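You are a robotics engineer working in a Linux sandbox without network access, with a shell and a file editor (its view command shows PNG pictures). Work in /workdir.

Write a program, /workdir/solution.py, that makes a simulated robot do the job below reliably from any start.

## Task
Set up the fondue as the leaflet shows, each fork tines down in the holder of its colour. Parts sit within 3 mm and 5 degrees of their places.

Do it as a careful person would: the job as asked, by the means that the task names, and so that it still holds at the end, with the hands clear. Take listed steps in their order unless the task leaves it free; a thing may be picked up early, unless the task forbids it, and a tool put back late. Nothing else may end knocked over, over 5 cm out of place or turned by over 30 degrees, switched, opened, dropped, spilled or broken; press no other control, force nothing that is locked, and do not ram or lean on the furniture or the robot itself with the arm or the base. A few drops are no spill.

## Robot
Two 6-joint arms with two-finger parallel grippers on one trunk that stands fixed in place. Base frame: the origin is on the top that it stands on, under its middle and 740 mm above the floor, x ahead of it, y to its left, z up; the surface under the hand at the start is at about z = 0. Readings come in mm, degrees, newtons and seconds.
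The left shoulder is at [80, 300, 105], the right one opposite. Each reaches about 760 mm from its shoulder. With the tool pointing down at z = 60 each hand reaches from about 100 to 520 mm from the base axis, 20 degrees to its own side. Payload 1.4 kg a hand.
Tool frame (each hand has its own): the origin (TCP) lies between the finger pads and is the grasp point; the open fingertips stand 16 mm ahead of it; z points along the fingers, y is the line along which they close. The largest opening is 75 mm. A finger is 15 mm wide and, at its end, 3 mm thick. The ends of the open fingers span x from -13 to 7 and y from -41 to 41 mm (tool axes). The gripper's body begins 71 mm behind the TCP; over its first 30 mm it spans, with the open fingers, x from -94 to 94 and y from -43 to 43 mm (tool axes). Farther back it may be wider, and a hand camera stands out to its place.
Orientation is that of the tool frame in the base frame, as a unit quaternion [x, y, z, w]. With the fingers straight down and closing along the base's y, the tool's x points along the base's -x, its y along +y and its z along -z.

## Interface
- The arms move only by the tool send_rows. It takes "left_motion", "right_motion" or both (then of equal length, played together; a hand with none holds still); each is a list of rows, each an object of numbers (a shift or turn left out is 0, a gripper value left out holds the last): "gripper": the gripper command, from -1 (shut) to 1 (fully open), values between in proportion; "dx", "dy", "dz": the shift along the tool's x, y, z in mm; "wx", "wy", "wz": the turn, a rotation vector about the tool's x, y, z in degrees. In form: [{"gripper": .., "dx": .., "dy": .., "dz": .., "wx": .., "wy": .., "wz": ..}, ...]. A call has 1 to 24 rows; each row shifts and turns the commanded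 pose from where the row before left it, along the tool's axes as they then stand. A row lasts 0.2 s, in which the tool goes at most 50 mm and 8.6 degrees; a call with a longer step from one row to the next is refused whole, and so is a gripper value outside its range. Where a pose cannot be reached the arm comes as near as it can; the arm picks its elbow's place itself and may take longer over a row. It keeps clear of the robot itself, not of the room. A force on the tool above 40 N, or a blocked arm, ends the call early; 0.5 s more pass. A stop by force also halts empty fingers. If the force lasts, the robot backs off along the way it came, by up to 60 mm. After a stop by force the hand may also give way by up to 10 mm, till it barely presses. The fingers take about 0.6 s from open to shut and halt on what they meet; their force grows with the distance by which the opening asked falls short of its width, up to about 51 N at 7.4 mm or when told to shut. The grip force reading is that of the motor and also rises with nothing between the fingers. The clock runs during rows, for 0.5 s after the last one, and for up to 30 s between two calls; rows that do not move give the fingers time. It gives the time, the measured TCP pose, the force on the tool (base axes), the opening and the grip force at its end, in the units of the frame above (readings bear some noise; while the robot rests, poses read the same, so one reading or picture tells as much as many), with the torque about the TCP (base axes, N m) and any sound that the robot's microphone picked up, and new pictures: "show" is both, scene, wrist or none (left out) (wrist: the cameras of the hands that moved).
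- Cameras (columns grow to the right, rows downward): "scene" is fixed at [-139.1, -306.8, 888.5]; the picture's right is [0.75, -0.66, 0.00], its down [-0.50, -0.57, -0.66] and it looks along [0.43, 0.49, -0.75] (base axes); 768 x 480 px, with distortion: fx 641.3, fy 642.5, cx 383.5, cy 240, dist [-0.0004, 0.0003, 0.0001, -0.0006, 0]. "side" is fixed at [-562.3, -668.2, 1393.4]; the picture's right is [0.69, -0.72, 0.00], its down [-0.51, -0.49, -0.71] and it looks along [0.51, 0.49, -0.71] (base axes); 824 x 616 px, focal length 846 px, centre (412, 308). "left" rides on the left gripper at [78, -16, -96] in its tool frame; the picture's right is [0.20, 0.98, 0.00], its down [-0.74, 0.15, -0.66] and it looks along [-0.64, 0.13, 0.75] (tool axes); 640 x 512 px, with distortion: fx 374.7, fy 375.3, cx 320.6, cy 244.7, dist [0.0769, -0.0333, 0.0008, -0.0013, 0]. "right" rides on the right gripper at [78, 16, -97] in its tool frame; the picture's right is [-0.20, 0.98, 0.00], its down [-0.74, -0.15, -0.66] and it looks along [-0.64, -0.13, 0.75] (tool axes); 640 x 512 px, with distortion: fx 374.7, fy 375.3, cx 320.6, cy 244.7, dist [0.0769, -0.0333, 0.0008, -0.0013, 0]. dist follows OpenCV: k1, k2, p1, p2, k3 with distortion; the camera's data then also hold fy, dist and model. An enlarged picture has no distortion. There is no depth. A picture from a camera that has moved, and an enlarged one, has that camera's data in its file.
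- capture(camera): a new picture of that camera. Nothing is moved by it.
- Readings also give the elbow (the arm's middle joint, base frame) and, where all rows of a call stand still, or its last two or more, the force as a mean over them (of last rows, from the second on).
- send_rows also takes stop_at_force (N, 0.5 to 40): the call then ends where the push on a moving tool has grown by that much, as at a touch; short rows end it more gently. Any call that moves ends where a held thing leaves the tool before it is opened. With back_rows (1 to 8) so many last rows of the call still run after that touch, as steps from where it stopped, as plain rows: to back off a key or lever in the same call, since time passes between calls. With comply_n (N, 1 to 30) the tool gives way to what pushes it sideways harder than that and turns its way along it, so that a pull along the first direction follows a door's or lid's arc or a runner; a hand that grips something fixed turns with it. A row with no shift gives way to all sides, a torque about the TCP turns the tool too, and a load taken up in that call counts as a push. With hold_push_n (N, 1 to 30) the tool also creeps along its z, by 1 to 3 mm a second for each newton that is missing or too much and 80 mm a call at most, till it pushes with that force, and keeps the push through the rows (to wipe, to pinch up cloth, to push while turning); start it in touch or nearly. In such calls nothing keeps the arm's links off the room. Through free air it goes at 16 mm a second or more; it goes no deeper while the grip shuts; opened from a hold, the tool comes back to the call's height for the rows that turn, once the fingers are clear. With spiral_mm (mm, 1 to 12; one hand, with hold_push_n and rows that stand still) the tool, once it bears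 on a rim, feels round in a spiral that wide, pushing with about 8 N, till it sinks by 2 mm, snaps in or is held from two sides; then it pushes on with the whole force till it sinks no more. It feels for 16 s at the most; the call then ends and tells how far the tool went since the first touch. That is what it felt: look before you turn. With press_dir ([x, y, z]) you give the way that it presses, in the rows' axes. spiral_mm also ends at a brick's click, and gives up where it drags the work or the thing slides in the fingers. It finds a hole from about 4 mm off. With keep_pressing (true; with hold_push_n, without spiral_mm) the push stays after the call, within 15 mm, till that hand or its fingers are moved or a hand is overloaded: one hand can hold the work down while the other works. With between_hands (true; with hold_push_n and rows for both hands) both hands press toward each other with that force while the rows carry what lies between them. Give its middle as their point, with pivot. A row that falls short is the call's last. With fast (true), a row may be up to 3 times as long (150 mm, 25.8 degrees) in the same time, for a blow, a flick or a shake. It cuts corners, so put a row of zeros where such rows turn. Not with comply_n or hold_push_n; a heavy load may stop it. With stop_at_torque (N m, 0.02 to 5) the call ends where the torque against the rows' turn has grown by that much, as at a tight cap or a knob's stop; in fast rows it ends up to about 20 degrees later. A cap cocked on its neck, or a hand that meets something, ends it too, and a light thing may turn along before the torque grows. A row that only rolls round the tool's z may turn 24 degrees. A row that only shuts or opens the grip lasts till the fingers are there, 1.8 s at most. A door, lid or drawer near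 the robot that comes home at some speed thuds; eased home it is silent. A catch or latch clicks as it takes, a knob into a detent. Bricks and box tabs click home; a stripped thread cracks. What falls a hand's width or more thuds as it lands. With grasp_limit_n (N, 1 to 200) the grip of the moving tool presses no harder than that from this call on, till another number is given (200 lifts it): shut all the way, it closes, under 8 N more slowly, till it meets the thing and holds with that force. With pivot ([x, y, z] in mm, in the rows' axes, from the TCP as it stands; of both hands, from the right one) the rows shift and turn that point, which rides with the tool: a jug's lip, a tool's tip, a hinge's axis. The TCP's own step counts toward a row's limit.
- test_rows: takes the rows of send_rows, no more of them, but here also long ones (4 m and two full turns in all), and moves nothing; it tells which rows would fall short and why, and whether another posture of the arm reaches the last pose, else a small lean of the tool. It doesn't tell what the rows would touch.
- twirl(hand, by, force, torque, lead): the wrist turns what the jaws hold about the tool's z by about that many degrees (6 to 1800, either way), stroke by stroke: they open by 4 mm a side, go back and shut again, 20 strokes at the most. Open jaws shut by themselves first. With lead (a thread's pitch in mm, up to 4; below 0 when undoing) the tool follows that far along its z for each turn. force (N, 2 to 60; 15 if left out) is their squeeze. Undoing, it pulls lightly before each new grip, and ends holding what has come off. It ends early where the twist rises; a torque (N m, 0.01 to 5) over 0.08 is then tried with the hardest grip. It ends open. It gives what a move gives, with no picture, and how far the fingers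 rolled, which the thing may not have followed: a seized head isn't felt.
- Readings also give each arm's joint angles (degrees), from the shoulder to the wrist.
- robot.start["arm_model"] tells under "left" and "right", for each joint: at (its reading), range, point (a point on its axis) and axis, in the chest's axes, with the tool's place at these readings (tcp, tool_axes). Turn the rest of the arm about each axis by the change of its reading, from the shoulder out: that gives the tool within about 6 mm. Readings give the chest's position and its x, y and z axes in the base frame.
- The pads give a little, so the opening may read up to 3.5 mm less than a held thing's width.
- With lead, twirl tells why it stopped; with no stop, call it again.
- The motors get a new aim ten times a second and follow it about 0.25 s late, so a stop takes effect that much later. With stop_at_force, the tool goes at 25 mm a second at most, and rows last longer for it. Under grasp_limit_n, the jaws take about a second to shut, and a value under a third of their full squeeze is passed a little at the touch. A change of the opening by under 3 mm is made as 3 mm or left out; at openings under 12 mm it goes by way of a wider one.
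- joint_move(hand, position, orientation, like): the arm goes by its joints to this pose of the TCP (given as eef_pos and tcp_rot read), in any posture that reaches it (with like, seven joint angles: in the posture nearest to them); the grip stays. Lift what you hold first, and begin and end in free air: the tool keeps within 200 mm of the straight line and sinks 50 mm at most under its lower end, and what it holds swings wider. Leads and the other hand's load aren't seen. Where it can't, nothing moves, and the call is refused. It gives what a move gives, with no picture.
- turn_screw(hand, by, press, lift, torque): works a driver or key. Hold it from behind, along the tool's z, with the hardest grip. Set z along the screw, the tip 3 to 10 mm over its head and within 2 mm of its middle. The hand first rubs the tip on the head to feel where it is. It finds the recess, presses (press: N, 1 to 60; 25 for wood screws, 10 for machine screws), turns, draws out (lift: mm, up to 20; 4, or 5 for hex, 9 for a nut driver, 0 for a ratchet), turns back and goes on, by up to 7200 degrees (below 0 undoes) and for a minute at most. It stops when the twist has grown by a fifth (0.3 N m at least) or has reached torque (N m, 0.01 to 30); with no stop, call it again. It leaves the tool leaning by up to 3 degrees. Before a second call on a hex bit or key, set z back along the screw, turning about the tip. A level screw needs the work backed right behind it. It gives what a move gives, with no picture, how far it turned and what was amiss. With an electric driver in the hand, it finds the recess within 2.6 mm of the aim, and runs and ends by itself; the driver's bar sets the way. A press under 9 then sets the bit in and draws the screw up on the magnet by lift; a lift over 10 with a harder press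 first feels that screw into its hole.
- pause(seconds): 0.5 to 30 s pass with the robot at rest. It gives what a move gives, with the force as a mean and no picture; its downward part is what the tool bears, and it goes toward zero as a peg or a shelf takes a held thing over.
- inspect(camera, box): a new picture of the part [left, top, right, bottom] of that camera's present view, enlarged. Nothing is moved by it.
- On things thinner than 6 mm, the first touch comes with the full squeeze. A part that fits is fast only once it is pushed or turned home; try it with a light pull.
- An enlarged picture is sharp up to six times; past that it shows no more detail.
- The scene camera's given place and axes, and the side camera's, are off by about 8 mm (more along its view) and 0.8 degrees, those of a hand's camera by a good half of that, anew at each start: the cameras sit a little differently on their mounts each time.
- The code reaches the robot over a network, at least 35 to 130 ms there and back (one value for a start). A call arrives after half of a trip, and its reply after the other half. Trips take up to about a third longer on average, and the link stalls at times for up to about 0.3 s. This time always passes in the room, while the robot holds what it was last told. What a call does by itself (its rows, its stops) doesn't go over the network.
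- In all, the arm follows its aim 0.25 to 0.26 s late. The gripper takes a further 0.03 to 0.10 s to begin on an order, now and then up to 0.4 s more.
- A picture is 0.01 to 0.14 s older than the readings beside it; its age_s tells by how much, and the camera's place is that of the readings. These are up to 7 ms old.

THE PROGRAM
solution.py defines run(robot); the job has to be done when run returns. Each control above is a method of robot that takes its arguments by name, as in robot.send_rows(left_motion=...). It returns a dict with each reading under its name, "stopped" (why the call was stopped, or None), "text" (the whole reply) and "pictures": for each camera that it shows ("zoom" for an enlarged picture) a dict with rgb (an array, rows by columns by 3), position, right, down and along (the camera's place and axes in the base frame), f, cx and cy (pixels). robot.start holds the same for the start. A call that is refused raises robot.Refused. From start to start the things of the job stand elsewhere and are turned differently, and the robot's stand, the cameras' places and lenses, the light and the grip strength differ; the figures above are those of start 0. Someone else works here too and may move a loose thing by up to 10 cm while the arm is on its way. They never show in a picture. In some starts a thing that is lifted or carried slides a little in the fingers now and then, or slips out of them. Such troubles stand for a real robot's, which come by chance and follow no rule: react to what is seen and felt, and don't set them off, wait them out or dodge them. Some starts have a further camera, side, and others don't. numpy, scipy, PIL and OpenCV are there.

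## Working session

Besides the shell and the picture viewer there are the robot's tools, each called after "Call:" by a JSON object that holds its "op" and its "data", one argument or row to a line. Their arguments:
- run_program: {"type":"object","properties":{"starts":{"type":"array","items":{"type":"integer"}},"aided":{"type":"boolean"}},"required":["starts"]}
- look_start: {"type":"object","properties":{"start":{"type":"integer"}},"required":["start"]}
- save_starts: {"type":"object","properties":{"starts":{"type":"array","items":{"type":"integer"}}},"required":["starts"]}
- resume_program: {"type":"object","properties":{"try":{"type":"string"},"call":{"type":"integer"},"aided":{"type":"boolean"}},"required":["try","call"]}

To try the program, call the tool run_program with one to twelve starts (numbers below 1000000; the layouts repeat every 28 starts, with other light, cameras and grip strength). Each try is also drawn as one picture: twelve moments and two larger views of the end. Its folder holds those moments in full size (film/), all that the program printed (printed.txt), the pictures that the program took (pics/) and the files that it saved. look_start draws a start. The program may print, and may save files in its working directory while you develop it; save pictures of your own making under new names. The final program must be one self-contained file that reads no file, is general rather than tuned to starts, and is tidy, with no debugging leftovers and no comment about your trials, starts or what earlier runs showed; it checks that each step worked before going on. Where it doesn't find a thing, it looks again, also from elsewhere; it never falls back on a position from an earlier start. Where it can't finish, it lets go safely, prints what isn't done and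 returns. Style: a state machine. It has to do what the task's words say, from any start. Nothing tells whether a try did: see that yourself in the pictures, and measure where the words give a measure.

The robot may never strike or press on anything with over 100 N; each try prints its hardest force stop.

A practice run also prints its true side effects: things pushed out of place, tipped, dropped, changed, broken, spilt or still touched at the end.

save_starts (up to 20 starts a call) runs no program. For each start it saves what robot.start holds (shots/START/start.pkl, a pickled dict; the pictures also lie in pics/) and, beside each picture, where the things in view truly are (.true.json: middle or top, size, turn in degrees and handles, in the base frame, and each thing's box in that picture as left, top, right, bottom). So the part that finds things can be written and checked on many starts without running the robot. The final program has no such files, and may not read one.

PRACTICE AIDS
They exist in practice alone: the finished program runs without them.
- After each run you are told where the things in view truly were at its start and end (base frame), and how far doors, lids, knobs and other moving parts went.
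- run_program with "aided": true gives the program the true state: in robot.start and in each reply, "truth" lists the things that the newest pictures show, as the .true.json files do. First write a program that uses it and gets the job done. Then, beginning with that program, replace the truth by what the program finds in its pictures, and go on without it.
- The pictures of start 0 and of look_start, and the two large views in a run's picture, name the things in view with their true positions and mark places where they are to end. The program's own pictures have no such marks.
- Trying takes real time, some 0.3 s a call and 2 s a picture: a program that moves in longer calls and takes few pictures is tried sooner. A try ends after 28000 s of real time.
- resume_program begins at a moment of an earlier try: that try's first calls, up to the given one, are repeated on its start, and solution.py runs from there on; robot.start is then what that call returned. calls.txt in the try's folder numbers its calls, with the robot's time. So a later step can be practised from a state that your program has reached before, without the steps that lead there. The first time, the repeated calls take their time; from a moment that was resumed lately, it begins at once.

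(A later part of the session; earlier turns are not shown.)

```bash
cd /workdir/dev/src; cat i_watch.py
```

```text
# ---------------------------------------------------------------- keeping the belief up to date with the hands' cameras

class Watch(Room):
    EXPECTED, SOUGHT = 0.62, 0.75               # the share of its edges that a thing has to show, where it is expected and elsewhere
    ABSENT = 0.5                                # the share below which it is not there
    NUDGE = np.array([2.5, 2.5, 1, 1, 1, 2])    # how far a thing may have been pushed and still be followed

    def __init__(self, robot):
        super().__init__(robot)
        self.holder_votes = np.zeros((len(HOLDERS), len(COLOURS)))

    def surroundings(self, thing):
        """Points on a thing, and where they would be with it in its seat if that is near."""
        foot, points = thing.world[:3, 3], carry(thing.world, thing.shape.surface)
        way = carry(thing.support.world, thing.offset) - foot if thing.offset else np.zeros(3)
        return np.vstack([points, points + way]) if norm(way) < 100 else points

    def view(self, arm, blockers, focus=None):
        """A new picture from a hand's camera, enlarged round a thing if one is given."""
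        arm.calm()
        blockers = [part for each in blockers for part in each.parts()]
        part = View(arm.lens, arm.camera, blockers).narrow(self.surroundings(focus)) if focus else None
        return View(arm.picture(part), arm.camera, blockers)

    def sight_fingers(self, arm):
        """Finds how the hand's camera sits against its fingers."""
        for gap in (FULL_GAP, 40, 10):
            arm.rest(3, gap)
            view = self.view(arm, [])
            tips = Frame(parent=arm.tool, shape=fingers(arm.gap))
            fit = Fit(view, tips, [], self.belief.doubt(tips, view), starts=60)
            if fit.share < self.SOUGHT:
                return False
            self.belief.learn(fit)
        return True

    def look(self, arm, focus=None):
        """Takes in a new picture from a hand's camera; tells of each thing that it should show whether it does."""
        view = self.view(arm, self.arms, focus)
        table = self.table_colour(view)
        things = sorted(self.standing(), key=lambda thing: -len(Trace(view, thing, self.standing()).points))
        present = [thing for thing in things if not thing.missing]
        seen = {thing: self.follow(view, table, thing) for thing in things}
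        if lost := [thing for thing in present if thing.missing]:
            arm.distrust(min(0.15 * len(lost) ** 2, 1))
            seen |= {thing: self.follow(view, table, thing) for thing in lost}
        if not focus:
            seen |= {thing: True for thing in self.things if thing.missing and self.find(view, table, thing)}
            arm.dazzled = view.dazzled
        if not (focus or view.dazzled):
            if seen.get(self.slate):
                self.read_holders(view, table)
                for thing in self.standing([self.slate]):
                    thing.missing |= thing.parent is None and self.inside_slate(thing)
            self.note_bare_table(view)
        return collections.defaultdict(lambda: None, seen)

    def follow(self, view, table, thing):
        """Fits a thing where it is expected, or notes that it is missing there; gives None if the view leaves that open."""
        others, prior = self.standing([thing]), self.belief.doubt(thing, view)
        fit = Fit(view, thing, others, prior)
        loose, vague = thing.parent is None, np.trace(prior[:3, :3]) > 8 ** 2
        if ROUND < thing.period < 360 and fit.count >= 100 and fit.keyed <= 0 and not thing.placed:
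            fit = self.respun(view, thing, fit)
        if fit.count >= 50 and fit.share < self.SOUGHT and not vague:
            nudged = Fit(view, thing, others, prior + np.diag(self.NUDGE ** 2))
            if nudged.share > max(self.SOUGHT, fit.share + 0.15):
                fit = nudged
                self.belief.loosen(thing.slots, self.NUDGE)
        if vague:
            seen = fit.count >= 35 and fit.share > self.SOUGHT and (isinstance(thing.parent, Tool) or looks_right(view, table, fit))
        else:
            seen = fit.count >= 20 and fit.share > self.EXPECTED
        if seen:
            self.belief.learn(fit)
            thing.missing = False
            return True
        absent = fit.share < self.ABSENT or vague and loose and not view.dazzled
        if absent and loose and not thing.missing and fit.count >= 30 and view.shows(thing, others) > 0.7:
            thing.missing = True
        return False if absent and fit.count >= 40 else None

    def respun(self, view, thing, fit):
        """This fit, or a new one once the thing is believed turned about its own axis, if the edges that tell its turn ask for that."""
        prior = self.belief.doubt(thing, view) + np.diag([0, 0, 0, 0, 0, (ROUND / 2) ** 2])
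        rival = max((Fit(view, Frame(thing.world @ rz(spin), shape=thing.shape), fit.others, prior) for spin in range(0, thing.period, ROUND)),
                    key=lambda each: each.keyed)
        if rival.share < self.SOUGHT or rival.keyed < 6:
            return fit
        axis = np.r_[0, 0, 0, thing.T[:3, 2]] * ROUND / 2
        thing.T, rival.thing = thing.T @ inv(thing.world) @ rival.thing.T, thing
        self.belief.loosen(thing.slots, np.outer(axis, axis))
        return rival

    def inside_slate(self, thing):
        return not self.slate.missing and self.nearest(carry(thing.world, thing.shape.surface), [self.slate]).min() < -3

    def find(self, view, table, thing):
        """Searches a whole view for a thing."""
        others = [other for other in self.standing([thing]) if other.parent is not thing and not other.missing]
        fits = []
        falls = [(up(level) @ thing.on_table, thing.FALLEN) for level in (0, SLATE_TOP + 3) if thing.fallen]
        for lying, doubt in [(thing.at_rest, thing.FOUND), *falls]:
            def fitted(T):
                probe = Frame(T, shape=thing.shape)
                return Fit(view, probe, others, self.belief.doubt(probe, view) + np.diag(np.square(doubt)), (4, 4, 6, 4, 4, 6))

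            for T in likely_poses(view, table, thing, lying, others):
                fits.append(fitted(T))
                if fits[-1].share > 0.5 and ROUND < thing.period < 180:
                    fits += [fitted(T @ rz(spin)) for spin in range(ROUND, thing.period, ROUND)]
            fits = [fit for fit in fits if fit.proven > self.SOUGHT and (fit.count > 150 or view.shows(fit.placed, others) > 0.8)
                    and looks_right(view, table, fit) and not self.inside_slate(fit.placed)]
            if fits:
                fit = max(fits, key=lambda each: each.gain)
                thing.T, thing.known, thing.missing, fit.thing = fit.thing.T, True, False, thing
                self.belief.loosen(thing.slots, doubt, 0)
                self.belief.learn(fit)
                return True
        return False

    def read_holders(self, view, table):
        for votes, (x, y) in zip(self.holder_votes, HOLDERS):
            values = view.colours(carry(self.slate.world, circle(8, HOLDER_TOP + 0.5) + (x, y, 0)), self.standing())
            votes += [has_colour(values, table, colour).sum() for colour in COLOURS]
        order = max(itertools.permutations(range(len(HOLDERS))), key=lambda each: self.holder_votes[each, range(len(COLOURS))].sum())
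        if (self.holder_votes[order, range(len(COLOURS))] > 0.6 * self.holder_votes.sum(1)[list(order)] + 4).sum() >= len(COLOURS) - 1:
            for fork, holder in zip(self.forks, order):
                fork.offset = (*HOLDERS[holder], HOLDER_FLOOR)

    def table_colour(self, view, sure=False):
        """The table's colour in a view: where it is known to be bare, else beside the things, else (unless sure) anywhere."""
        beside = ndimage.binary_dilation(self.under.reshape(TABLE_SIZE), iterations=2).ravel() & ~self.under
        for spots in (self.bare, beside) if sure else (self.bare, beside, TABLE[:, 0] < 560):
            values = view.colours(TABLE[spots], self.standing())
            if len(values) >= 20:
                return np.median(values[values.sum(1) >= np.percentile(values.sum(1), 20)], 0)
        return None if sure else np.median(view.levels[3], (0, 1))

    def note_bare_table(self, view):
        self.claim([thing for thing in self.standing() if thing.parent is None])
        table = self.table_colour(view, True)
        shown = np.all([view.sees(TABLE + step, self.standing()) for step in circle(16, 0, 4)], 0)
        shown &= unit(view.world[:3, 3] - TABLE)[:, 2] > 0.6
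        if shown.any() and table is not None:
            values = view.sample(view.project(TABLE[shown, None] + np.column_stack(grid(*[np.arange(-10, 11, 2.5)] * 2, [0])))[0], 1)
            bare = ~shown
            bare[shown] = (np.ptp(values.mean(2), axis=1) < 0.08 * table.mean()) & has_colour(values, table, "table").all(1)
            bare = ndimage.binary_opening(bare.reshape(TABLE_SIZE), np.ones((3, 3))).ravel()
            self.bare_votes = np.clip(self.bare_votes + shown * np.where(bare, 1, -0.6), -3, 3)
            self.claim([])

    def look_from(self, arm, q, focus=None):
        self.go(arm, q)
        if not arm.held and arm.gap > 15:
            arm.rest(3, 10)
        return self.look(arm, focus)

    def explore(self, wanted, most):
        """Looks at the table from one place after another, as long as wanted(spots) gives weights for spots on it."""
        spots = TABLE[(TABLE % (2 * TABLE_STEP) == 0).all(1)]
        fresh, eyes_tried = np.exp(-(norm((spots - (400, 180, 0)) / (290, 480, 1)) ** 4)), []

        def liking(eyes):
            return np.prod([1 - 0.7 * np.exp(-(norm(eyes - eye) / 120) ** 2) for eye in eyes_tried], 0)

        while len(eyes_tried) < most and (weights := fresh * wanted(spots)).any():
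            (q, _), arm = max(((self.vantage(arm, spots, weights, liking), arm) for arm in self.arms), key=lambda each: each[0][1])
            if q is None:
                break
            self.park(self.other(arm))
            self.look_from(arm, q)
            eyes_tried.append(arm.camera.world[:3, 3])
            fresh[framed(arm.camera.world, spots, 600)] *= 0.2

    def look_for(self, things):
        """Looks for those of these things that are missing, first near where they were; tells whether all are found."""
        def wanted(spots):
            return sum(0.1 + 10 * np.exp(-(norm(spots - carry(thing.world, thing.shape.middle)) / 130) ** 2) if thing.known else 1
                       for thing in things if thing.missing)

        self.explore(wanted, 14)
        return not any(thing.missing for thing in things)

    def look_for_room(self):
        """Looks at the unmapped ground that both arms reach."""
        def wanted(spots):
            return (KDTree(TABLE[self.bare | self.under]).query(spots)[0] > 0) * np.exp(-(norm(spots - (330, 0, 0)) / 250) ** 2)

        self.explore(wanted, 3)

    @staticmethod
    def spread(thing, doubt):
        """By how many mm a thing's foot or top may be off, mainly sideways or by its turn, given the doubt about its pose."""
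        ends = [np.diag([1, 1, 0.6]) @ lever(UP * height)[:3] for height in (0, thing.shape.high[2])]
        ends += [np.diag([0, 0, 0, 0, 0, 0.6])] * (thing.period > ROUND)
        return np.sqrt(max(np.linalg.eigvalsh(end @ doubt @ end.T).max() for end in ends))

    def vagueness(self, thing):
        return self.spread(thing, self.belief.doubt(thing, thing.support))

    def vagueness_after(self, arm, camera, thing, blockers):
        """The vagueness that an enlarged picture from this pose of a hand's camera would leave."""
        view = View(arm.lens, Frame(camera), blockers + [Frame(camera @ inv(arm.camera.T), shape=fingers(10))])
        view.narrow(self.surroundings(thing))
        own, base = np.zeros((6, 6)), np.diag([0.3, 0.3, 0.3, 10, 10, 10])
        for each in {thing, thing.support, self.slate}:
            trace, shift = Trace(view, each, self.standing()), lever(each.world[:3, 3] - thing.world[:3, 3])
            (own if each is thing else base)[:] += (len(trace.points) > 30) * shift.T @ trace.promise() @ shift
        firmness = np.linalg.inv(self.belief.doubt(thing, thing.support) + 1e-6 * np.eye(6))
        return self.spread(thing, np.linalg.inv(firmness + own - own @ np.linalg.solve(own + base, own)))

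    def best_outlook(self, arm, thing, eyes_tried):
        """The cost and the joint angles of the most telling look at a thing against its support."""
        q, cameras = self.outlooks(arm, np.tile(self.surroundings(thing).mean(0), (5000, 1)), (200, 600), 78)
        eyes, blockers, options = cameras[:, :3, 3], self.other(arm).parts(), [(np.inf, None)]
        costs = self.effort(arm, q) + norm(eyes - thing.world[:3, 3]) / 2000 + sum(np.exp(-(norm(eyes - eye) / 100) ** 2) for eye in eyes_tried)
        for batch in np.array_split(np.arange(len(q)), len(q) // 40 + 1) if len(q) else ():
            options += [(max(self.vagueness_after(arm, cameras[i], thing, blockers), 0.6 * thing.sure) * (1 + costs[i]), q[i])
                        for i in batch[self.roomy(arm, q[batch])]]
            if len(options) > 60:
                break
        return min(options, key=lambda option: option[0])

    def study(self, thing, arms, sure):
        """Looks at a thing from the most telling places till its pose is that sure; gives the arm that saw it last, if any."""
        witness, eyes_tried = None, []
        while arms and len(eyes_tried) < 3 and self.vagueness(thing) > sure:
            (_, q), arm = min(((self.best_outlook(arm, thing, eyes_tried), arm) for arm in arms), key=lambda each: each[0][0])
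            if q is None:
                break
            seen = self.look_from(arm, q, thing)[thing]
            if seen is False:
                self.belief.loosen(thing.slots, self.NUDGE)
            witness = arm if seen else None
            eyes_tried.append(arm.camera.world[:3, 3])
        return witness
```

```bash
cd /workdir/dev/src; cat f_arm.py g_things.py
```

```text
# ---------------------------------------------------------------- the arms

UPPER_ARM, FOREARM, FOREARM_BEND, WRIST_LINK, HAND_LENGTH, HAND_OFFSET = 264.0, 245.0, 60.0, 74.0, 166.6, 44.0
LOWEST, HIGHEST = np.array([-140, -88, 29, -88, -88, -118]), np.array([140, 118, 175, 88, 88, 118])
JOINT_AXES = (2, 1, 1, 1, 0, 2)
LINK_WEIGHTS = ((0, (0, 0, 0)), (14, (0, 0, 132)), (10, (-55, 0, 122)), (4.7, (0, 0, 50)), (4, (0, 0, 40)), (8, (4, 0, 72)))
FULL_GAP = 75.0


def link_poses(q):
    """Poses of the six links and of the tool against the arm's foot."""
    q, T, poses = np.asarray(q), np.eye(4), []
    steps = (0, 0, 0), (20, 0, 0), (0, 0, UPPER_ARM), (-FOREARM_BEND, 0, FOREARM), (0, 0, WRIST_LINK), (0, 0, 0)
    for i, (step, axis) in enumerate(zip(steps, JOINT_AXES)):
        T = T @ at(*step) @ about(axis, q[..., i])
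        poses.append(T)
    return [*poses, T @ at(HAND_OFFSET, 0, HAND_LENGTH)]


def joint_angles(T):
    """The joint angles for tool poses against the arm's foot; the elbow's is 0 where they are out of reach."""
    wrist = (T @ at(-HAND_OFFSET, 0, -HAND_LENGTH))[..., :3, 3]
    swing = bearing(wrist)
    R = rz(-swing) @ T
    yaw = -np.arcsin(np.clip(R[..., 1, 2], -1, 1)) / RAD
    pitch = wrap(np.arctan2(R[..., 0, 2], R[..., 2, 2]) / RAD - 150) + 150
    roll = bearing((rx(-yaw) @ ry(-pitch) @ R)[..., 0])
    out = norm(wrist[..., :2]) - 20 - WRIST_LINK * np.sin(pitch * RAD)
    up = wrist[..., 2] - WRIST_LINK * np.cos(pitch * RAD)
    forearm = np.hypot(FOREARM, FOREARM_BEND)
    fold = (out ** 2 + up ** 2 - UPPER_ARM ** 2 - forearm ** 2) / (2 * UPPER_ARM * forearm)
    bend = np.arccos(np.clip(fold, -1, 1))
    shoulder = (np.arctan2(out, up) - np.arctan2(forearm * np.sin(bend), UPPER_ARM + forearm * np.cos(bend))) / RAD
    elbow = (bend + np.arctan2(FOREARM_BEND, FOREARM)) / RAD * (np.abs(fold) < 0.98)
    return np.stack([swing, shoulder, elbow, pitch - shoulder - elbow, yaw, roll], -1)


class Tool(Frame):
    """Where a hand truly is. Each joint differs from its reading by an offset, a bend under load, backlash and play."""

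    OFFSET, BEND, LASH, PLAY, LOAD = (slice(i, min(i + 6, 25)) for i in range(0, 25, 6))
    PLAY_SIGMAS = np.array([0.06, 0.05, 0.05, 0.08, 0.08, 0.08])
    SIGMAS = np.r_[1.2, 1.2, 1.5, 2.2, 2.2, 2.2, 0, 0.04, 0.05, 0.25, 0.6, 0, [0.04] * 6, PLAY_SIGMAS, 0]

    def __init__(self, foot, read):
        super().__init__(parent=foot)
        self.values = np.zeros(25)
        self.values[self.BEND], self.values[self.LASH] = (0, 0.03, 0.04, 0.4, 1.2, 0), (-0.11, -0.01, 0, -0.02, -0.07, -0.03)
        self.read, self.heading, self.load_place = read, np.zeros(6), np.zeros(3)
        self.correct(0)

    def torques(self, q):
        """Gravity's torques on the joints (N m): from the arm itself, and from each newton of a load."""
        poses = link_poses(q)
        origins, axes = (np.array([T[:3, k] for T, k in zip(poses, columns)]) for columns in ([3] * 6, JOINT_AXES))
        places = np.array([carry(T, place) for T, (_, place) in zip(poses, LINK_WEIGHTS)] + [carry(poses[6], self.load_place)])
        each = (np.cross(places[:, None] - origins, -UP) * axes).sum(2) / 1000
        return np.array([weight for weight, _ in LINK_WEIGHTS]) @ np.tril(each[:6]), each[6]

    def errors(self, q):
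        own, load = self.torques(q)
        v = self.values
        return v[self.OFFSET] + v[self.BEND] * (own + v[self.LOAD] * load) + v[self.LASH] * self.heading + v[self.PLAY]

    def correct(self, step):
        self.values += step
        self.q = self.read + self.errors(self.read)
        self.poses = link_poses(self.q)
        self.T = self.poses[6]

    def slopes(self):
        J = np.array([np.r_[np.cross(T[:3, k], self.T[:3, 3] - T[:3, 3]) * RAD, T[:3, k]] for T, k in zip(self.poses, JOINT_AXES)]).T
        own, load = self.torques(self.read)
        return np.c_[J, J * (own + self.values[self.LOAD] * load), J * self.heading, J, J @ (self.values[self.BEND] * load)]

    def follow(self, read, belief):
        moved, self.read = read - self.read, read
        self.heading = np.clip(self.heading + moved / 0.1, -1, 1)
        keep = np.exp(-np.sqrt(norm(moved) / 10))
        self.values[self.PLAY] *= keep
        belief.loosen(self.slots[self.PLAY], self.PLAY_SIGMAS * np.sqrt(1 - keep ** 2), keep)
        self.correct(0)

    def bear(self, weight, place, belief):
        self.values[self.LOAD], self.load_place = weight, place
        belief.loosen(self.slots[self.LOAD], [weight / 2], 0)
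        self.correct(0)


def row(step):
    return dict(zip(("dx", "dy", "dz", "wx", "wy", "wz"), np.r_[step[:3, 3], turn_of(step[:3, :3])].tolist()))


class Stopped(Exception):
    """A move has ended short of its goal."""


class Arm:
    GIVE = np.array([0, 0.28, 0.28, 7, 7, 7])           # degrees by which the motors give way for each N m of a load
    STICK = np.array([0.5, 0.5, 0.7, 1.1, 1.1, 1.1])    # degrees by which friction may hold the joints off their command
    MOST_TRIM = np.array([10, 10, 10, 3, 3, 3])
    MOST_LAG = 40                                       # mm by which the tool may stay behind its command

    def __init__(self, robot, belief, name, team):
        self.robot, self.belief, self.name, self.team = robot, belief, name, team
        self.side = 1 if name == "left" else -1
        self.drawn_foot = at(60, 300 * self.side, 104.8)
        self.foot = belief.add(Frame(self.drawn_foot), (2, 2, 4, 0.7, 0.9, 0.2))
        self.command = self.read_pose(robot.start)
        self.tool = belief.add(Tool(self.foot, joint_angles(inv(self.drawn_foot) @ self.command)), Tool.SIGMAS)
        self.lens = robot.start["pictures"][name]
        self.camera = belief.add(Frame(inv(self.command) @ camera_pose(self.lens), self.tool), (4, 3, 5.5, 0.35, 0.35, 0.35))
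        self.body = PALM, camera_housing(self.side)
        self.body_skin = np.vstack([shape.skin(3, 0.2) for shape in self.body])
        self.held, self.grip, self.weight, self.trim = None, None, 0.0, np.zeros(6)
        self.stirred = self.dazzled = False
        self.note(robot.start)

    def read_pose(self, reply):
        return pose(Rotation.from_quat(reply[self.name + "_tcp_rot"]).as_matrix(), reply[self.name + "_eef_pos"])

    def note(self, reply):
        self.tool.follow(joint_angles(inv(self.drawn_foot) @ self.read_pose(reply)), self.belief)
        self.gap = reply[self.name + "_finger_gap"]

    def calm(self):
        """Lets the arms come to rest."""
        if any(arm.stirred for arm in self.team):
            reply = self.robot.pause(seconds=0.5)
            for arm in self.team:
                arm.note(reply)
                arm.stirred = False

    def picture(self, part=None):
        if part:
            return self.robot.inspect(camera=self.name, box=part)["pictures"]["zoom"]
        return self.robot.capture(camera=self.name)["pictures"][self.name]

    def distrust(self, share):
        """Opens the calibration to correction again, by a share of the first doubt about it."""
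        self.belief.loosen(self.tool.slots[Tool.OFFSET], share * Tool.SIGMAS[Tool.OFFSET])

    def parts(self, q=None, gap=None):
        """The fingers, the hand's body and the links, as they stand now or at other joint angles."""
        poses = self.tool.poses if q is None else link_poses(q)
        return [Frame(poses[6], self.foot, fingers(round(gap or self.gap, 1)), 1.0),
                *[Frame(poses[6], self.foot, shape, 2.0) for shape in self.body],
                *[Frame(T, self.foot, shape) for T, shape in zip(poses, LINKS)]]

    def angles(self, poses):
        return joint_angles(inv(self.foot.world) @ poses)

    def leeway(self, q):
        """Degrees to the nearest joint limit."""
        read = q - self.tool.errors(self.tool.read)
        return np.minimum(read - LOWEST, HIGHEST - read).min(-1)

    def bear(self, thing):
        """Reckons from now on with the weight of this thing in the hand, or with none."""
        self.weight = thing.weight if thing else 0.0
        self.tool.bear(self.weight, carry(thing.T, thing.shape.middle) if thing else np.zeros(3), self.belief)

    def sag(self, read):
        return self.GIVE * self.weight * self.tool.torques(read)[1]

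    def commanded(self):
        return joint_angles(inv(self.drawn_foot) @ self.command)

    def rebase(self):
        """The robot may shift its command unasked; in free air it can't lie far from where the arm has come to rest."""
        lag = self.tool.read - self.sag(self.tool.read) - self.commanded()
        self.command = self.drawn_foot @ link_poses(self.commanded() + lag - lag.clip(-self.STICK, self.STICK))[6]

    def send(self, path, gap=None, **options):
        """Moves through these true joint angles, one row each."""
        if self.leeway(np.array(path)).min() < -10:
            raise Stopped(f"the way leaves the {self.name} arm's reach")
        reads = [q - self.tool.errors(q - self.tool.errors(q)) for q in path]
        self.play(self.drawn_foot @ link_poses([read - self.sag(read) for read in reads])[6], gap, **options)

    def play(self, commands, gap=None, **options):
        grip = {} if gap is None else {"gripper": float(np.clip(2 * gap / FULL_GAP - 1, -1, 1))}
        for first in range(0, len(commands), 24):
            batch = commands[first:first + 24]
            rows = [row(inv(a) @ b) | grip for a, b in chain([self.command, *batch])]
            reply = self.robot.send_rows(**{self.name + "_motion": rows}, **options)
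            self.command, self.stirred = batch[-1], True
            for arm in self.team:
                arm.note(reply)
            if reply["stopped"]:
                self.command, self.trim = self.read_pose(reply), np.zeros(6)
                raise Stopped(reply["stopped"])
            if norm(link_poses(self.aimed())[6][:3, 3] - self.tool.T[:3, 3]) > self.MOST_LAG:
                self.rebase()
                raise Stopped(f"the {self.name} arm does not follow")

    def rest(self, rows, gap=None):
        self.play([self.command] * rows, gap)

    def aimed(self):
        """The true joint angles that the present command asks for."""
        read = self.commanded() + self.sag(self.commanded())
        return read + self.tool.errors(read)

    def swing(self, stops, speed=1.0, gap=None, **options):
        """Moves the joints evenly to each of these true angles in turn, easing in and out."""
        path, start = [], self.aimed()
        for stop in stops:
            for count in itertools.count(1):
                shares = np.arange(count + 1) / count
                leg = start + np.outer(0.3 * shares + 0.35 * (1 - np.cos(np.pi * shares)), stop - start)
                T = link_poses(leg)[6]
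                steps = inv(T[:-1]) @ T[1:]
                if norm(steps[:, :3, 3]).max() < 44 * speed and norm(turn_of(steps[:, :3, :3])).max() < 8 * speed:
                    break
            path, start = [*path, *leg[1:]], stop
        self.trim = np.zeros(6)
        self.send(path, gap, **options)
        self.rebase()

    def slide(self, goal, pace=6.0, **options):
        """Moves the tool straight to a true pose, by so many mm in each row."""
        start = self.foot.world @ link_poses(self.aimed())[6]
        way = change(start, changed(goal, self.trim))
        count = int(max(norm(way[:3]) / pace, norm(way[3:]) / min(pace / 2, 6))) + 1
        self.send(self.angles(np.array([changed(start, way * (i + 1) / count) for i in range(count)])), **options)

    def draw_off(self, shift):
        """Moves the tool straight into free air."""
        self.slide(at(*shift) @ self.tool.world)
        self.rebase()

    def approach(self, goal, point, gains=0.7, **options):
        """Slides to a true pose, trims the next command by what a point that rides with the tool falls short, and gives that."""
        self.slide(goal, **options)
        error = change(self.tool.world @ at(*point), goal @ at(*point))
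        step = lever(-goal[:3, :3] @ point) @ (error * gains * (1, 1, 1, 0.7, 0.7, 0.7))
        self.trim = np.clip(self.trim + step, -self.MOST_TRIM, self.MOST_TRIM)
        return error

    def bring(self, goal, gains=0.7, **options):
        """Approaches the pose in which the held thing is at a goal."""
        return self.approach(goal @ inv(self.held.T), self.held.T[:3, 3], gains, **options)

    def settle(self, goal, point, within, tries=4, **options):
        """Approaches a pose till the point is within so many mm of its place."""
        for _ in range(tries):
            trim, error = self.trim, self.approach(goal, point, **options)
            if norm(error[:3]) < within and norm(error[3:]) < 0.5 + within:
                self.trim = trim
                break
# ---------------------------------------------------------------- the things, their seats and the ways to hold them

# A grip is the tool's pose in the thing's frame. The fingers come and go along out, and overlap the thing by depth.
Grip = collections.namedtuple("Grip", "pose out depth width opening cost kind")
ROUND = 15          # the steps in which turns about a thing's own axis are tried
TURNS = np.arange(0, 360, ROUND)


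def pinch(floor, tilt, contact=0):
    """The tool over a pinch along y: its fingertips reach down to floor and are centred so far above that."""
    return at(-contact * np.tan((21 - tilt) * RAD), 0, floor + 6 * abs(np.sin(tilt * RAD))) @ ry(180 - tilt) @ at(-1, 0, -16)


def upright_grips(shape, width, opening, floor, contact=0, offset=0, lean=0):
    """Grips from above, across the thing's middle or else on its wall, which lies offset from that and may lean."""
    return [Grip(rz(yaw) @ at(0, side * offset, floor) @ rx(-side * lean) @ pinch(0, tilt, contact), UP,
                 shape.high[2] - floor, width, opening, 0.06 * abs(tilt - 12) * (2 if offset else 1), "top")
            for tilt in range(-10, 51, 10) for side in ((1, -1) if offset else (1,)) for yaw in TURNS]


def fork_grips():
    """Grips across the foot of a lying fork's handle (whose y points up), and along the handle from its end."""
    across = [Grip(up(104) @ rz(spin) @ rx(-90) @ rz(flip) @ pinch(-4.5, tilt), np.array([0, 1, 0]), 11, 12, 28,
                   0.04 * (abs(tilt) + abs(spin)), "offer" if flip * (tilt - 10) < 0 else "across")
              for flip in (90, -90) for tilt in (-15, 0, 15, 30) for spin in (-20, -10, 0, 10, 20)]
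    along = [Grip(rz(yaw) @ pinch(122, tilt), UP, 35, 12, 34, 0.3 * (tilt - 12), "take") for tilt in (12, 16, 20, 26) for yaw in TURNS]
    return across + along


class Thing(Frame):
    """A part of the set. It looks the same again after a turn by period about its own axis."""

    at_rest = on_table = resting = np.eye(4)            # its poses where it is found, on the bare table and in its seat
    sure = 0.6                                          # mm; the doubt that is borne about it against its support
    near = 4.0                                          # mm; how near to its place it has to stand before the fingers open
    allowed = 0.8                                       # the share of the tolerances that it may use up when just seated
    FOUND = np.array([30, 30, 0.3, 0.2, 0.2, 20])       # the doubt about a pose that comes from a search
    FALLEN = np.array([30, 30, 12, 8, 8, 20])

    def __init__(self, name, shape, period, weight=0.0, grips=(), support=None, offset=None, depth=0.0):
        """Its seat lies at offset on its support, and it sinks into that by depth."""
        super().__init__(shape=shape)
        self.name, self.period, self.weight, self.grips = name, period, weight, grips
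        self.support, self.offset, self.depth = support, offset, depth
        self.known, self.missing, self.fallen, self.placed = False, True, False, False
        self.origin, self.ferried = None, 0         # where it was last picked up, and how often it was set down on the way
        self.table_turns = np.arange(0, period, 4) if period > ROUND else np.zeros(1)

    @property
    def place(self):
        """Where it belongs on the slate."""
        return self.support.place + self.offset if self.support else np.zeros(3)

    def correct(self, step):
        if self.period == ROUND:
            axis = self.T[:3, 2]
            step = np.r_[step[:3], step[3:] - axis * (axis @ step[3:])]
        super().correct(step)


class Fork(Thing):
    at_rest = up(17) @ rx(87) @ up(-120)
    on_table = up(6) @ rx(88) @ up(-120)
    resting = at(0, 2, 0) @ rx(-1.5)        # it leans least if its tines stand at the side to which it leans
    sure, allowed = 1.1, 0.94
    SPINE, BERTH = np.outer(np.arange(55, 160, 11), UP), 10     # the axis above a holder, and the mm that hands keep from it
    FOUND = np.array([30, 30, 4, 1.5, 1.5, 20])

    def __init__(self, colour, slate):
        super().__init__(colour + " fork", fork_shape(colour), ROUND, 0.2, fork_grips(), slate, None, HOLDER_TOP - HOLDER_FLOOR)
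        self.table_turns = np.arange(0, 360, 4)

    def correct(self, step):
        super().correct(step)
        if self.parent is None:
            self.face(UP)

    def face(self, direction):
        """Turns the frame about the fork's axis till its y is nearest to a direction in the parent's axes."""
        self.T = self.T @ rz(bearing(direction @ self.T[:3, :3]) - 90)


def fondue_set():
    """The slate, the stack in the leaflet's order, and the forks."""
    slate = Thing("slate", SLATE, 360)
    burner = Thing("burner", BURNER, ROUND, 1.5, upright_grips(BURNER, 56, 75, 9), slate, (SEAT, 0, SLATE_TOP), 6)
    ring = Thing("flame ring", FLAME_RING, 45, 0.5, upright_grips(FLAME_RING, 56, 75, 2.5), burner, (0, 0, 22.9), 8)
    stand = Thing("stand", STAND, 120, 2.8, upright_grips(STAND, 26, 46, 52, 10, 49), slate, (SEAT, 0, SLATE_TOP), 12)
    pot = Thing("pot", POT, 180, 4, upright_grips(POT, 5, 26, 36, 19, 49.9, 6.4), stand, (0, 0, 64), 7)
    guard = Thing("splash guard", GUARD, ROUND, 1.3, upright_grips(GUARD, 68, 75, 17), pot, (0, 0, 49), 7)
    lid = Thing("lid", LID, ROUND, 0.7, upright_grips(LID, 22, 44, 14), guard, (0, 0, 18.7), 6)
    pot.near, pot.allowed, lid.near = 1.1, 0.6, 1.5         # these two have play in their seats
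    return slate, [burner, ring, stand, pot, guard, lid], [Fork(colour, slate) for colour in COLOURS]
```

```bash
cd /workdir/dev/src; cat h_room.py j_plan.py
```

```text
# ---------------------------------------------------------------- the room: clearance, routes and places to look from

class Setback(Exception):
    """A step did not work out."""


def framed(cameras, spots, distance):
    """Which spots lie within distance and well inside the pictures of these hand cameras, clear of shut fingers."""
    local = carry(inv(cameras), spots)
    across, down = (local[..., i] / local[..., 2].clip(1) for i in (0, 1))
    return (np.abs(across) < 0.72) & (down > -0.54) & (down < np.minimum(1.2 * np.abs(across) - 0.22, 0.25)) & (norm(local) < distance)


def shortest_way(lengths, risks, toll, patience):
    """A way from stop 0 to stop 1 with a small sum of lengths and tolls. The more tolls were asked, the more risks are shunned."""
    costs = np.full(lengths.shape, np.nan)
    while True:
        asked = np.isfinite(costs).sum() / 4 + np.isinf(costs).sum() / 2
        hopes = np.where(np.isnan(costs), lengths * (1 + asked * risks) if asked < patience else np.inf, costs)
        totals, before = dijkstra(hopes, indices=1, return_predecessors=True)
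        if totals[0] == np.inf:
            return None
        way = [0]
        while way[-1] != 1:
            way.append(before[way[-1]])
        untried = [leg for leg in chain(way) if np.isnan(costs[leg])]
        if not untried:
            return way
        i, j = max(untried, key=lambda leg: hopes[leg])
        costs[i, j] = costs[j, i] = lengths[i, j] + toll(i, j)


class Room:
    LOW_CLUTTER, HIGH_CLUTTER = 170, 290      # how high things that are not part of the set may stand, near and far
    FLAT_CLUTTER = 13                         # how high the forks' rest is, which may lie wherever the table isn't bare
    SWEEP = np.array([9, 9, 8, 5, 4, 3])      # mm that the hand moves for each degree of each joint, at most
    SCATTER = np.array([12, 10, 15, 15, 15, 25])

    def __init__(self, robot):
        self.belief, self.arms = Belief(), []
        self.arms += [Arm(robot, self.belief, name, self.arms) for name in ("left", "right")]
        self.slate, self.stack, self.forks = fondue_set()
        self.things = [self.belief.add(thing, np.ones(6)) for thing in (self.slate, *self.stack, *self.forks)]
        self.mast = Frame(shape=MAST)
        self.bare_votes, self.under = np.zeros(len(TABLE)), np.zeros(len(TABLE), bool)
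        self.openness = np.full(TABLE_SIZE, -60.0)
        self.finger_skin = fingers(0).skin(3, 0.2)
        self.link_skins = [shape.skin(40) for shape in LINKS]
        self.random = np.random.default_rng(0)

    @property
    def bare(self):
        return self.bare_votes > 0

    def other(self, arm):
        return self.arms[arm is self.arms[0]]

    def standing(self, without=()):
        return [thing for thing in self.things if thing.known and thing not in without]

    def obstacles(self, arm):
        return [*self.standing([arm.held]), self.mast, *self.other(arm).parts()]

    def claim(self, things):
        """Maps the ground that is bare or under these things; something unknown may stand on the rest, if that is wide."""
        for thing in things:
            self.under |= KDTree(carry(thing.world, thing.shape.surface)[:, :2]).query(TABLE[:, :2])[0] < 14
        unknown = np.pad(~(self.bare | self.under).reshape(TABLE_SIZE), 3, constant_values=True)
        unknown = ndimage.binary_opening(unknown, np.ones((3, 3)))[3:-3, 3:-3]
        if not unknown.all():
            signed = ndimage.distance_transform_edt(~unknown) - ndimage.distance_transform_edt(unknown)
            self.openness = TABLE_STEP * (signed - np.sign(signed) / 2)

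    @staticmethod
    def mapped(values, points, outside):
        """Reads a map of the table under these points."""
        cells = np.moveaxis((points - TABLE[0])[..., :2] / TABLE_STEP, -1, 0)
        return ndimage.map_coordinates(values.reshape(TABLE_SIZE), cells, float, order=1, cval=outside)

    def room_from_clutter(self, arm, points):
        """Distance of each point from where something unknown may stand."""
        reach = norm(points[..., :2] - arm.foot.world[:2, 3])
        height = np.clip(self.LOW_CLUTTER + 1.4 * (reach - 330), self.LOW_CLUTTER, self.HIGH_CLUTTER)
        return np.maximum(points[..., 2] - height, self.mapped(self.openness, points, -60))

    @staticmethod
    def nearest(points, obstacles):
        """Distance of each point from the nearest of the obstacles."""
        room, flat = np.full(points.shape[:-1], 45.0), points.reshape(-1, 3)
        low, high = flat.min(0), flat.max(0)
        for obstacle in obstacles:
            T = obstacle.world
            middle = carry(T, obstacle.shape.middle)
            if norm(middle - middle.clip(low, high)) < obstacle.shape.radius + 45:
                room = np.minimum(room, obstacle.shape.distance(carry(inv(T), flat)).reshape(room.shape))
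        return room

    @staticmethod
    def padding(points):
        """The extra room that points in a tool's frame need, as its turn is never quite right."""
        return 0.07 * (norm(points[..., [0, 2]]) - 25).clip(0, 160)

    def clearance(self, arm, q, gap, obstacles, load=None, floor=0):
        """The room round each point of an arm, its hand and its load at these joint angles: from what is known, and from clutter."""
        poses = [arm.foot.world @ T for T in link_poses(q)]
        points = np.vstack([self.finger_skin + np.outer(np.sign(self.finger_skin[:, 1] + 1e-9), (0, gap / 2, 0)), arm.body_skin])
        pads = self.padding(points)
        if load:
            points, pads = np.vstack([points, carry(load.T, load.shape.surface)]), np.r_[pads, np.zeros(len(load.shape.surface))]
        points = carry(poses[6], points)
        own = np.minimum(*(LINKS[i].distance(carry(inv(poses[i]), points)) for i in (0, 1)))
        floor = np.maximum(floor, np.where(pads > 4, self.FLAT_CLUTTER * self.mapped(~self.bare, points, 1), floor))
        upper_arm, *links = (carry(poses[i], self.link_skins[i]) for i in (1, 2, 3, 4))
        room = np.minimum(np.minimum(points[..., 2] - floor, own), self.nearest(points, obstacles)) - pads
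        ahead = (inv(poses[0]) @ poses[5])[:, 0, 3]     # the robot can't steer its wrist across the shoulder's axis
        room = np.c_[room, self.nearest(np.concatenate([upper_arm, *links], 1), obstacles) - 10, ahead - 40]
        for fork in obstacles:
            if fork in self.forks and fork.parent is self.slate:
                spine = carry(inv(poses[6]) @ fork.world, Fork.SPINE)
                distances = [shape.distance(spine, 65) for shape in (fingers(0), fingers(round(gap)), *arm.body)]
                room = np.c_[room, (np.min(distances, 0) - self.padding(spine)).min(1) - Fork.BERTH]
        return room, self.room_from_clutter(arm, np.concatenate([points, *links], 1))

    def room_to_move(self, arm, q):
        return [room.min(1) for room in self.clearance(arm, q, arm.gap, self.obstacles(arm), arm.held, 15)]

    @staticmethod
    def raised(arm, q, level, pull=0):
        """Joint angles that bring the tool up to a level and so far back, unturned if the arm can do that."""
        T = link_poses(q)[6]
        rise = max(level - T[2, 3], 0)
        straight = joint_angles(at(-pull, 0, rise) @ T)
        return straight if arm.leeway(straight) > 2 else q - (0, rise / norm(T[:2, 3]) / RAD, 0, 0, 0, 0)

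    def likely_stops(self, arm, ends, count):
        """Joint angles at random near the straight way between two ends: with the tool shifted, or with each joint off it."""
        shares, spreads = self.random.uniform(-0.3, 1.3, (count, 1)).clip(0, 1), self.random.uniform(0.1, 2, (count, 1))
        q = ends[0] + shares * (ends[1] - ends[0])
        T = link_poses(q)[6]
        shifts = spreads * self.random.normal((-20, 0, 25), (50, 50, 20), (count, 3))
        shifted = joint_angles(pose(p=T[:, :3, 3] + shifts) @ rz(self.random.normal(0, 12, count)) @ pose(T[:, :3, :3]))
        q = np.vstack([shifted, (q + spreads * self.random.normal((0, -15, 0, 0, 0, 0), self.SCATTER, (count, 6)))[::2]])
        return q[arm.leeway(q) > 2]

    def burden(self, arm, T):
        """How much longer a way counts at these poses of the tool against the foot: a load is best carried low and upright."""
        lean = angle_between((T @ arm.held.T)[..., :3, 2], UP) if arm.held in self.stack else 0
        return 1 + bool(arm.held) * ((T[..., 2, 3] + arm.foot.T[2, 3]) / 170) ** 2 + lean / 15

    def route(self, arm, goal):
        """Joint angles to pass through on the shortest clear way to the goal, found in a map of likely stops."""
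        ends = np.array([arm.aimed(), goal])
        hands, spare = link_poses(ends)[6][:, :3, 3], np.array(self.room_to_move(arm, ends))

        def tolls(q):
            """What it costs to pass at these angles: near its ends a way may be about as tight as they are."""
            away = norm(link_poses(q)[6][:, None, :3, 3] - hands)
            wanted = np.minimum((spare[:, None] - 1.5 + 0.12 * away).min(2), 22)
            lack, exposure = (wanted - self.room_to_move(arm, q)).clip(0)
            return np.where(lack > 0.4 * wanted[0].clip(0), np.inf, 6 * lack + exposure + 0.1 * exposure ** 2)

        def toll(a, b):
            path, total = np.linspace(a, b, int(np.abs(b - a) @ self.SWEEP / 16) + 4)[1:-1], 0
            for part in (path[1::2], path[::2]):
                total += tolls(part).sum() if total < np.inf else 0
            return total

        if arm.leeway(goal) < 0:
            raise Setback(f"the {arm.name} arm can't reach that far")
        if toll(*ends) < 3:
            return [goal]
        highs = np.array([[self.raised(arm, q, max(hand[2] + rise, hands[:, 2].max() + rise - 60), pull) for q, hand in zip(ends, hands)]
                          for rise in (20, 45, 80, 130, 200) for pull in (0, 60, 120, 180)])
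        stops = np.vstack([ends, *highs, highs.mean(1)])
        for count in (160, 400):
            stops = np.vstack([stops, self.likely_stops(arm, ends, count)])
            stops = stops[np.r_[True, True, tolls(stops[2:]) < 3]]
            halfway = link_poses((stops[:, None] + stops) / 2)[6]
            burdens = self.burden(arm, link_poses(stops)[6])
            lengths = norm((stops[:, None] - stops) * self.SWEEP) / 16 * (burdens[:, None] + burdens + 4 * self.burden(arm, halfway)) / 6
            midway = carry(arm.foot.world, halfway[..., :3, 3])
            risks = 0.9 * np.exp(-midway[..., 2] / 70 - self.room_from_clutter(arm, midway).clip(0, 150) / 60)
            way = shortest_way(lengths + 4, risks, lambda i, j: toll(stops[i], stops[j]), count)
            if way:
                return list(stops[way[1:]])
        raise Setback(f"no clear way for the {arm.name} arm")

    def go(self, arm, goal):
        arm.swing(self.route(arm, goal), 0.5 if arm.held else 0.9)

    def park(self, arm):
        goal = np.array([10 * arm.side, -25, 85, 75, 0, 0])
        if np.abs(arm.aimed() - goal).max() > 5:
            self.go(arm, goal)

    def outlooks(self, arm, aims, distances, slant):
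        """Joint angles and poses at random from which a hand's camera looks at these aims, leaning by up to slant."""
        count, random = len(aims), self.random
        cameras = (pose(p=aims) @ rz(random.uniform(0, 360, count)) @ ry(180 - random.uniform(0, slant, count))
                   @ up(-random.uniform(*distances, count)) @ rz(random.uniform(0, 360, count)) @ rx(-random.uniform(8, 24, count)))
        q = arm.angles(cameras @ inv(arm.camera.T))
        reachable = arm.leeway(q) > 4
        return q[reachable], cameras[reachable]

    @staticmethod
    def effort(arm, q):
        """What counts against a look from these joint angles: the way there, and a camera that shows little."""
        return 0.001 * np.abs(q - arm.tool.q) @ (1, 1, 1, 0.5, 0.5, 0.3) + 0.5 * arm.dazzled

    def roomy(self, arm, q):
        return np.minimum(*self.room_to_move(arm, q)) > 22

    def vantage(self, arm, spots, weights, liking):
        """Joint angles from which the hand's camera sees most of these spots on the table, and how much that is worth."""
        q, cameras = self.outlooks(arm, spots[self.random.choice(len(spots), 6000, p=weights / weights.sum())], (300, 475), 45)
        eyes = cameras[:, :3, 3]
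        worths = framed(cameras, spots, 600) * unit(eyes[:, None] - spots)[..., 2].clip(0) * weights
        factor = liking(eyes) * (1 - self.effort(arm, q))
        order, best, screens = np.argsort(-worths.sum(1) * factor), (None, 0.0), self.obstacles(arm)
        for batch in np.array_split(order, len(order) // 50 + 1):
            if not len(batch) or worths[batch[0]].sum() * factor[batch[0]] <= 1.1 * best[1]:
                break
            for i in batch[self.roomy(arm, q[batch])]:
                worth = worths[i] @ in_sight(spots, eyes[i], screens) * factor[i]
                best = (q[i], worth) if worth > best[1] else best
        return best
# ---------------------------------------------------------------- choosing arms, grips, and places to pass things on

HOVER = 22          # how far clear of a thing the fingers stop for a first look, and a part over its seat
DETOUR = 12         # what a hand-over costs against other ways
FERRY = 36          # what it costs to set a thing down on the way


def withdrawn(grip, distance):
    """The tool's pose in the thing's frame, so far back from a grip."""
    return at(*grip.out * distance) @ grip.pose


def ends(grips):
    """The tool's poses in the thing's frame at these grips, and where the way to them begins."""
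    return np.array([[withdrawn(grip, share * (grip.depth + HOVER)) for grip in grips] for share in (0, 1)])


class Planner(Watch):
    def seat(self, thing):
        """A thing's pose on its support."""
        return pose(self.slate.world[:3, :3], carry(thing.support.world, thing.offset))

    def target(self, thing):
        """Where to put a thing: as near to its place on the slate as to that on its support."""
        return (self.seat(thing) + self.slate.world @ at(*thing.place)) / 2

    @staticmethod
    def strain(arm, poses):
        """How near an arm comes to its limits in going through the poses along the first axis."""
        leeway = arm.leeway(arm.angles(poses)).min(0)
        return np.where(leeway > (0.5 if arm.held else 3.5), 40 / leeway.clip(1), np.inf)

    def awkwardness(self, arm, poses, gap, obstacles):
        """The strain of these poses and how little room they leave; plans keep a margin that the grip, once taken, may use up."""
        costs = self.strain(arm, poses).ravel()
        for stage in poses.reshape(len(poses), -1, 4, 4):
            left = np.flatnonzero(np.isfinite(costs))
            for batch in np.array_split(left, len(left) // 300 + 1) if len(left) else ():
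                room, from_clutter = self.clearance(arm, arm.angles(stage[batch]), gap, obstacles, floor=-1.5)
                least = room.min(1).clip(-5)
                costs[batch] += np.where(least > (-2 if arm.held else 0.3), 5 * np.exp(-least / 1.5), np.inf)
                costs[batch] += 0.25 * np.exp(-room.clip(0) / 6).sum(1) + 0.02 * (20 - from_clutter).clip(0, 60).sum(1)
        return costs.reshape(poses.shape[1:-2])

    def fixed(self, without):
        return [*self.standing([without]), self.mast]

    def pick_costs(self, arm, thing, T, grips):
        obstacles = [*self.fixed(thing), Frame(T, shape=thing.shape)]
        return self.awkwardness(arm, T @ ends(grips), max(grip.opening for grip in grips), obstacles) + [grip.cost for grip in grips]

    def put_costs(self, arm, thing, goals, grips, depth):
        """The cost of bringing a thing down to each goal (rows) with each grip (columns), and of leaving it there."""
        held, left = goals[:, None] @ ends(grips)[:, None]
        gap = min(grips[0].width + 12, FULL_GAP)
        return self.awkwardness(arm, np.array([held, left, up(depth + HOVER) @ held]), gap, self.fixed(thing))

    def seat_costs(self, arm, thing, grips):
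        return self.put_costs(arm, thing, self.seat(thing) @ rz(np.arange(0, 360, thing.period)), grips, thing.depth)

    def best_taking(self, arm, thing):
        """The cost and the grip with which an arm would best take a fork from the other, to seat it."""
        grips = [grip for grip in thing.grips if grip.kind == "take"][::len(TURNS)]
        if not grips:
            return np.inf, None
        costs = self.seat_costs(arm, thing, grips).min(0) + [grip.cost for grip in grips]
        return DETOUR + costs.min(), grips[costs.argmin()]

    def finish_costs(self, arm, thing):
        """For each of a thing's grips, the cost of seating it once this arm holds it so."""
        passed_on = np.where([grip.kind == "offer" for grip in thing.grips], self.best_taking(self.other(arm), thing)[0], np.inf)
        return np.minimum(self.seat_costs(arm, thing, thing.grips).min(0), passed_on)

    def best_pick(self, thing, due, whim):
        """The arm and the grip (give or take a whim) to pick a thing up with: to seat it if it is due, else to set it down."""
        picks = np.array([self.pick_costs(arm, thing, thing.world, thing.grips) for arm in self.arms])
        if not np.isfinite(picks).any():
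            thing.missing = thing.parent is None
            raise Setback(f"no hand can get at the {thing.name}")
        finishes = np.array([self.finish_costs(arm, thing) if due and np.isfinite(costs).any() else costs + np.inf
                             for arm, costs in zip(self.arms, picks)])
        for attempt in range(5):
            costs = picks + finishes.clip(None, FERRY * (1 + (attempt + thing.ferried) ** 3)) + self.random.uniform(0, whim + 4 * attempt, picks.shape)
            i, k = np.unravel_index(costs.argmin(), costs.shape)
            if finishes[i, k] < np.inf or self.best_spot(self.arms[i], thing, thing.grips[k]) is not None:
                return self.arms[i], thing.grips[k]
            if attempt == 1:
                self.look_for_room()
        raise Setback(f"no free spot for the {thing.name}")

    @staticmethod
    def present_grip(arm):
        return arm.grip._replace(pose=inv(arm.held.T))

    def best_seating(self, arm, whim):
        """The turn (give or take a whim) with which an arm best seats what it holds, or None if it can't."""
        costs = self.seat_costs(arm, arm.held, [self.present_grip(arm)])[:, 0]
        costs += self.random.uniform(0, whim, len(costs))
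        return rz(costs.argmin() * arm.held.period) if np.isfinite(costs).any() else None

    def free_spots(self, thing):
        """Poses in which a thing would lie on bare table, and how much room each leaves round it."""
        bare = self.bare | (self.nearest(TABLE + (0, 0, 5), [Frame(thing.origin, shape=thing.shape)]) < 1)
        bare &= self.nearest(TABLE + (0, 0, 5), self.fixed(thing)) > 10
        poses = (pose(p=TABLE[bare])[:, None] @ rz(TURNS) @ thing.on_table).reshape(-1, 4, 4)
        outlines = carry(poses, thing.shape.surface[::5]) * (1, 1, 0)
        return poses, KDTree(TABLE[~bare]).query(outlines)[0].min(1)

    def best_spot(self, arm, thing, grip, passing_on=True):
        """Where an arm should set down a thing that it holds so, for one of the arms to seat it from there; or None."""
        poses, room = self.free_spots(thing)
        costs = self.strain(arm, poses @ ends([grip])) + np.where(room > 22, 250 / room.clip(22, 70), np.inf)
        chosen = self.random.permutation(np.flatnonzero(np.isfinite(costs)))[:300]
        poses, costs, takers = poses[chosen], costs[chosen], []
        for taker in self.arms if passing_on else ():
            finishes = self.finish_costs(taker, thing)
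            if np.isfinite(finishes).any():
                takers.append((taker, [each for each, cost in zip(thing.grips, finishes) if cost < np.inf], finishes[finishes < np.inf]))
        hopes = costs + np.min([(self.strain(taker, poses[:, None] @ ends(grips)[:, None]) + finishes).min(1)
                                for taker, grips, finishes in takers] or [0 * costs], 0)
        options = []
        for i in np.argsort(hopes)[:np.isfinite(hopes).sum()]:
            cost = costs[i] + self.put_costs(arm, thing, poses[i:i + 1], [grip], 0)[0, 0]
            if np.isfinite(cost) and takers:
                cost += min((self.pick_costs(taker, thing, poses[i], grips) + finishes).min() for taker, grips, finishes in takers)
            options += [(cost, i)] * bool(np.isfinite(cost))
            if len(options) == 10:
                break
        return poses[min(options)[1]] if options else None

    def best_meeting(self, giver, grip):
        """Joint angles at which one arm offers its fork, and the turn about it with which the other takes this grip."""
        taker, fork, count = self.other(giver), giver.held, 4000
        places = self.random.uniform((200, -120, 140), (460, 160, 340), (count, 3))
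        forks = pose(Rotation.from_quat(self.random.normal(size=(count, 4))).as_matrix(), places) @ up(-grip.pose[2, 3])
        gives = forks @ ends([self.present_grip(giver)])
        costs = self.strain(giver, gives) + 0.01 * places[:, 2]
        forks, gives, costs = forks[costs < np.inf], gives[:, costs < np.inf], costs[costs < np.inf]
        takes = forks[:, None] @ rz(TURNS) @ ends([grip])[:, None]
        hopes, options = costs[:, None] + self.strain(taker, takes), []
        for i in np.argsort(hopes.min(1))[:np.isfinite(hopes.min(1)).sum()]:
            q = giver.angles(gives[0, i])
            if min(room.min() for room in self.clearance(giver, q[None], giver.gap, self.fixed(fork), fork)) > 30:
                totals = costs[i] + self.awkwardness(taker, takes[:, i], grip.opening, [*self.fixed(fork), *giver.parts(q)])
                k = totals.argmin()
                if totals[k] < np.inf:
                    leaving = self.awkwardness(giver, gives[:, i:i + 1], giver.grip.opening, taker.parts(taker.angles(takes[0, i, k]), 12))
                    options += [(totals[k] + leaving[0], i, k)] * bool(leaving[0] < np.inf)
            if len(options) == 25:
                break
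        if not options:
            raise Setback(f"the hands can't meet with the {fork.name}")
        _, i, k = min(options)
        return giver.angles(gives[0, i]), grip._replace(pose=rz(TURNS[k]) @ grip.pose)
```

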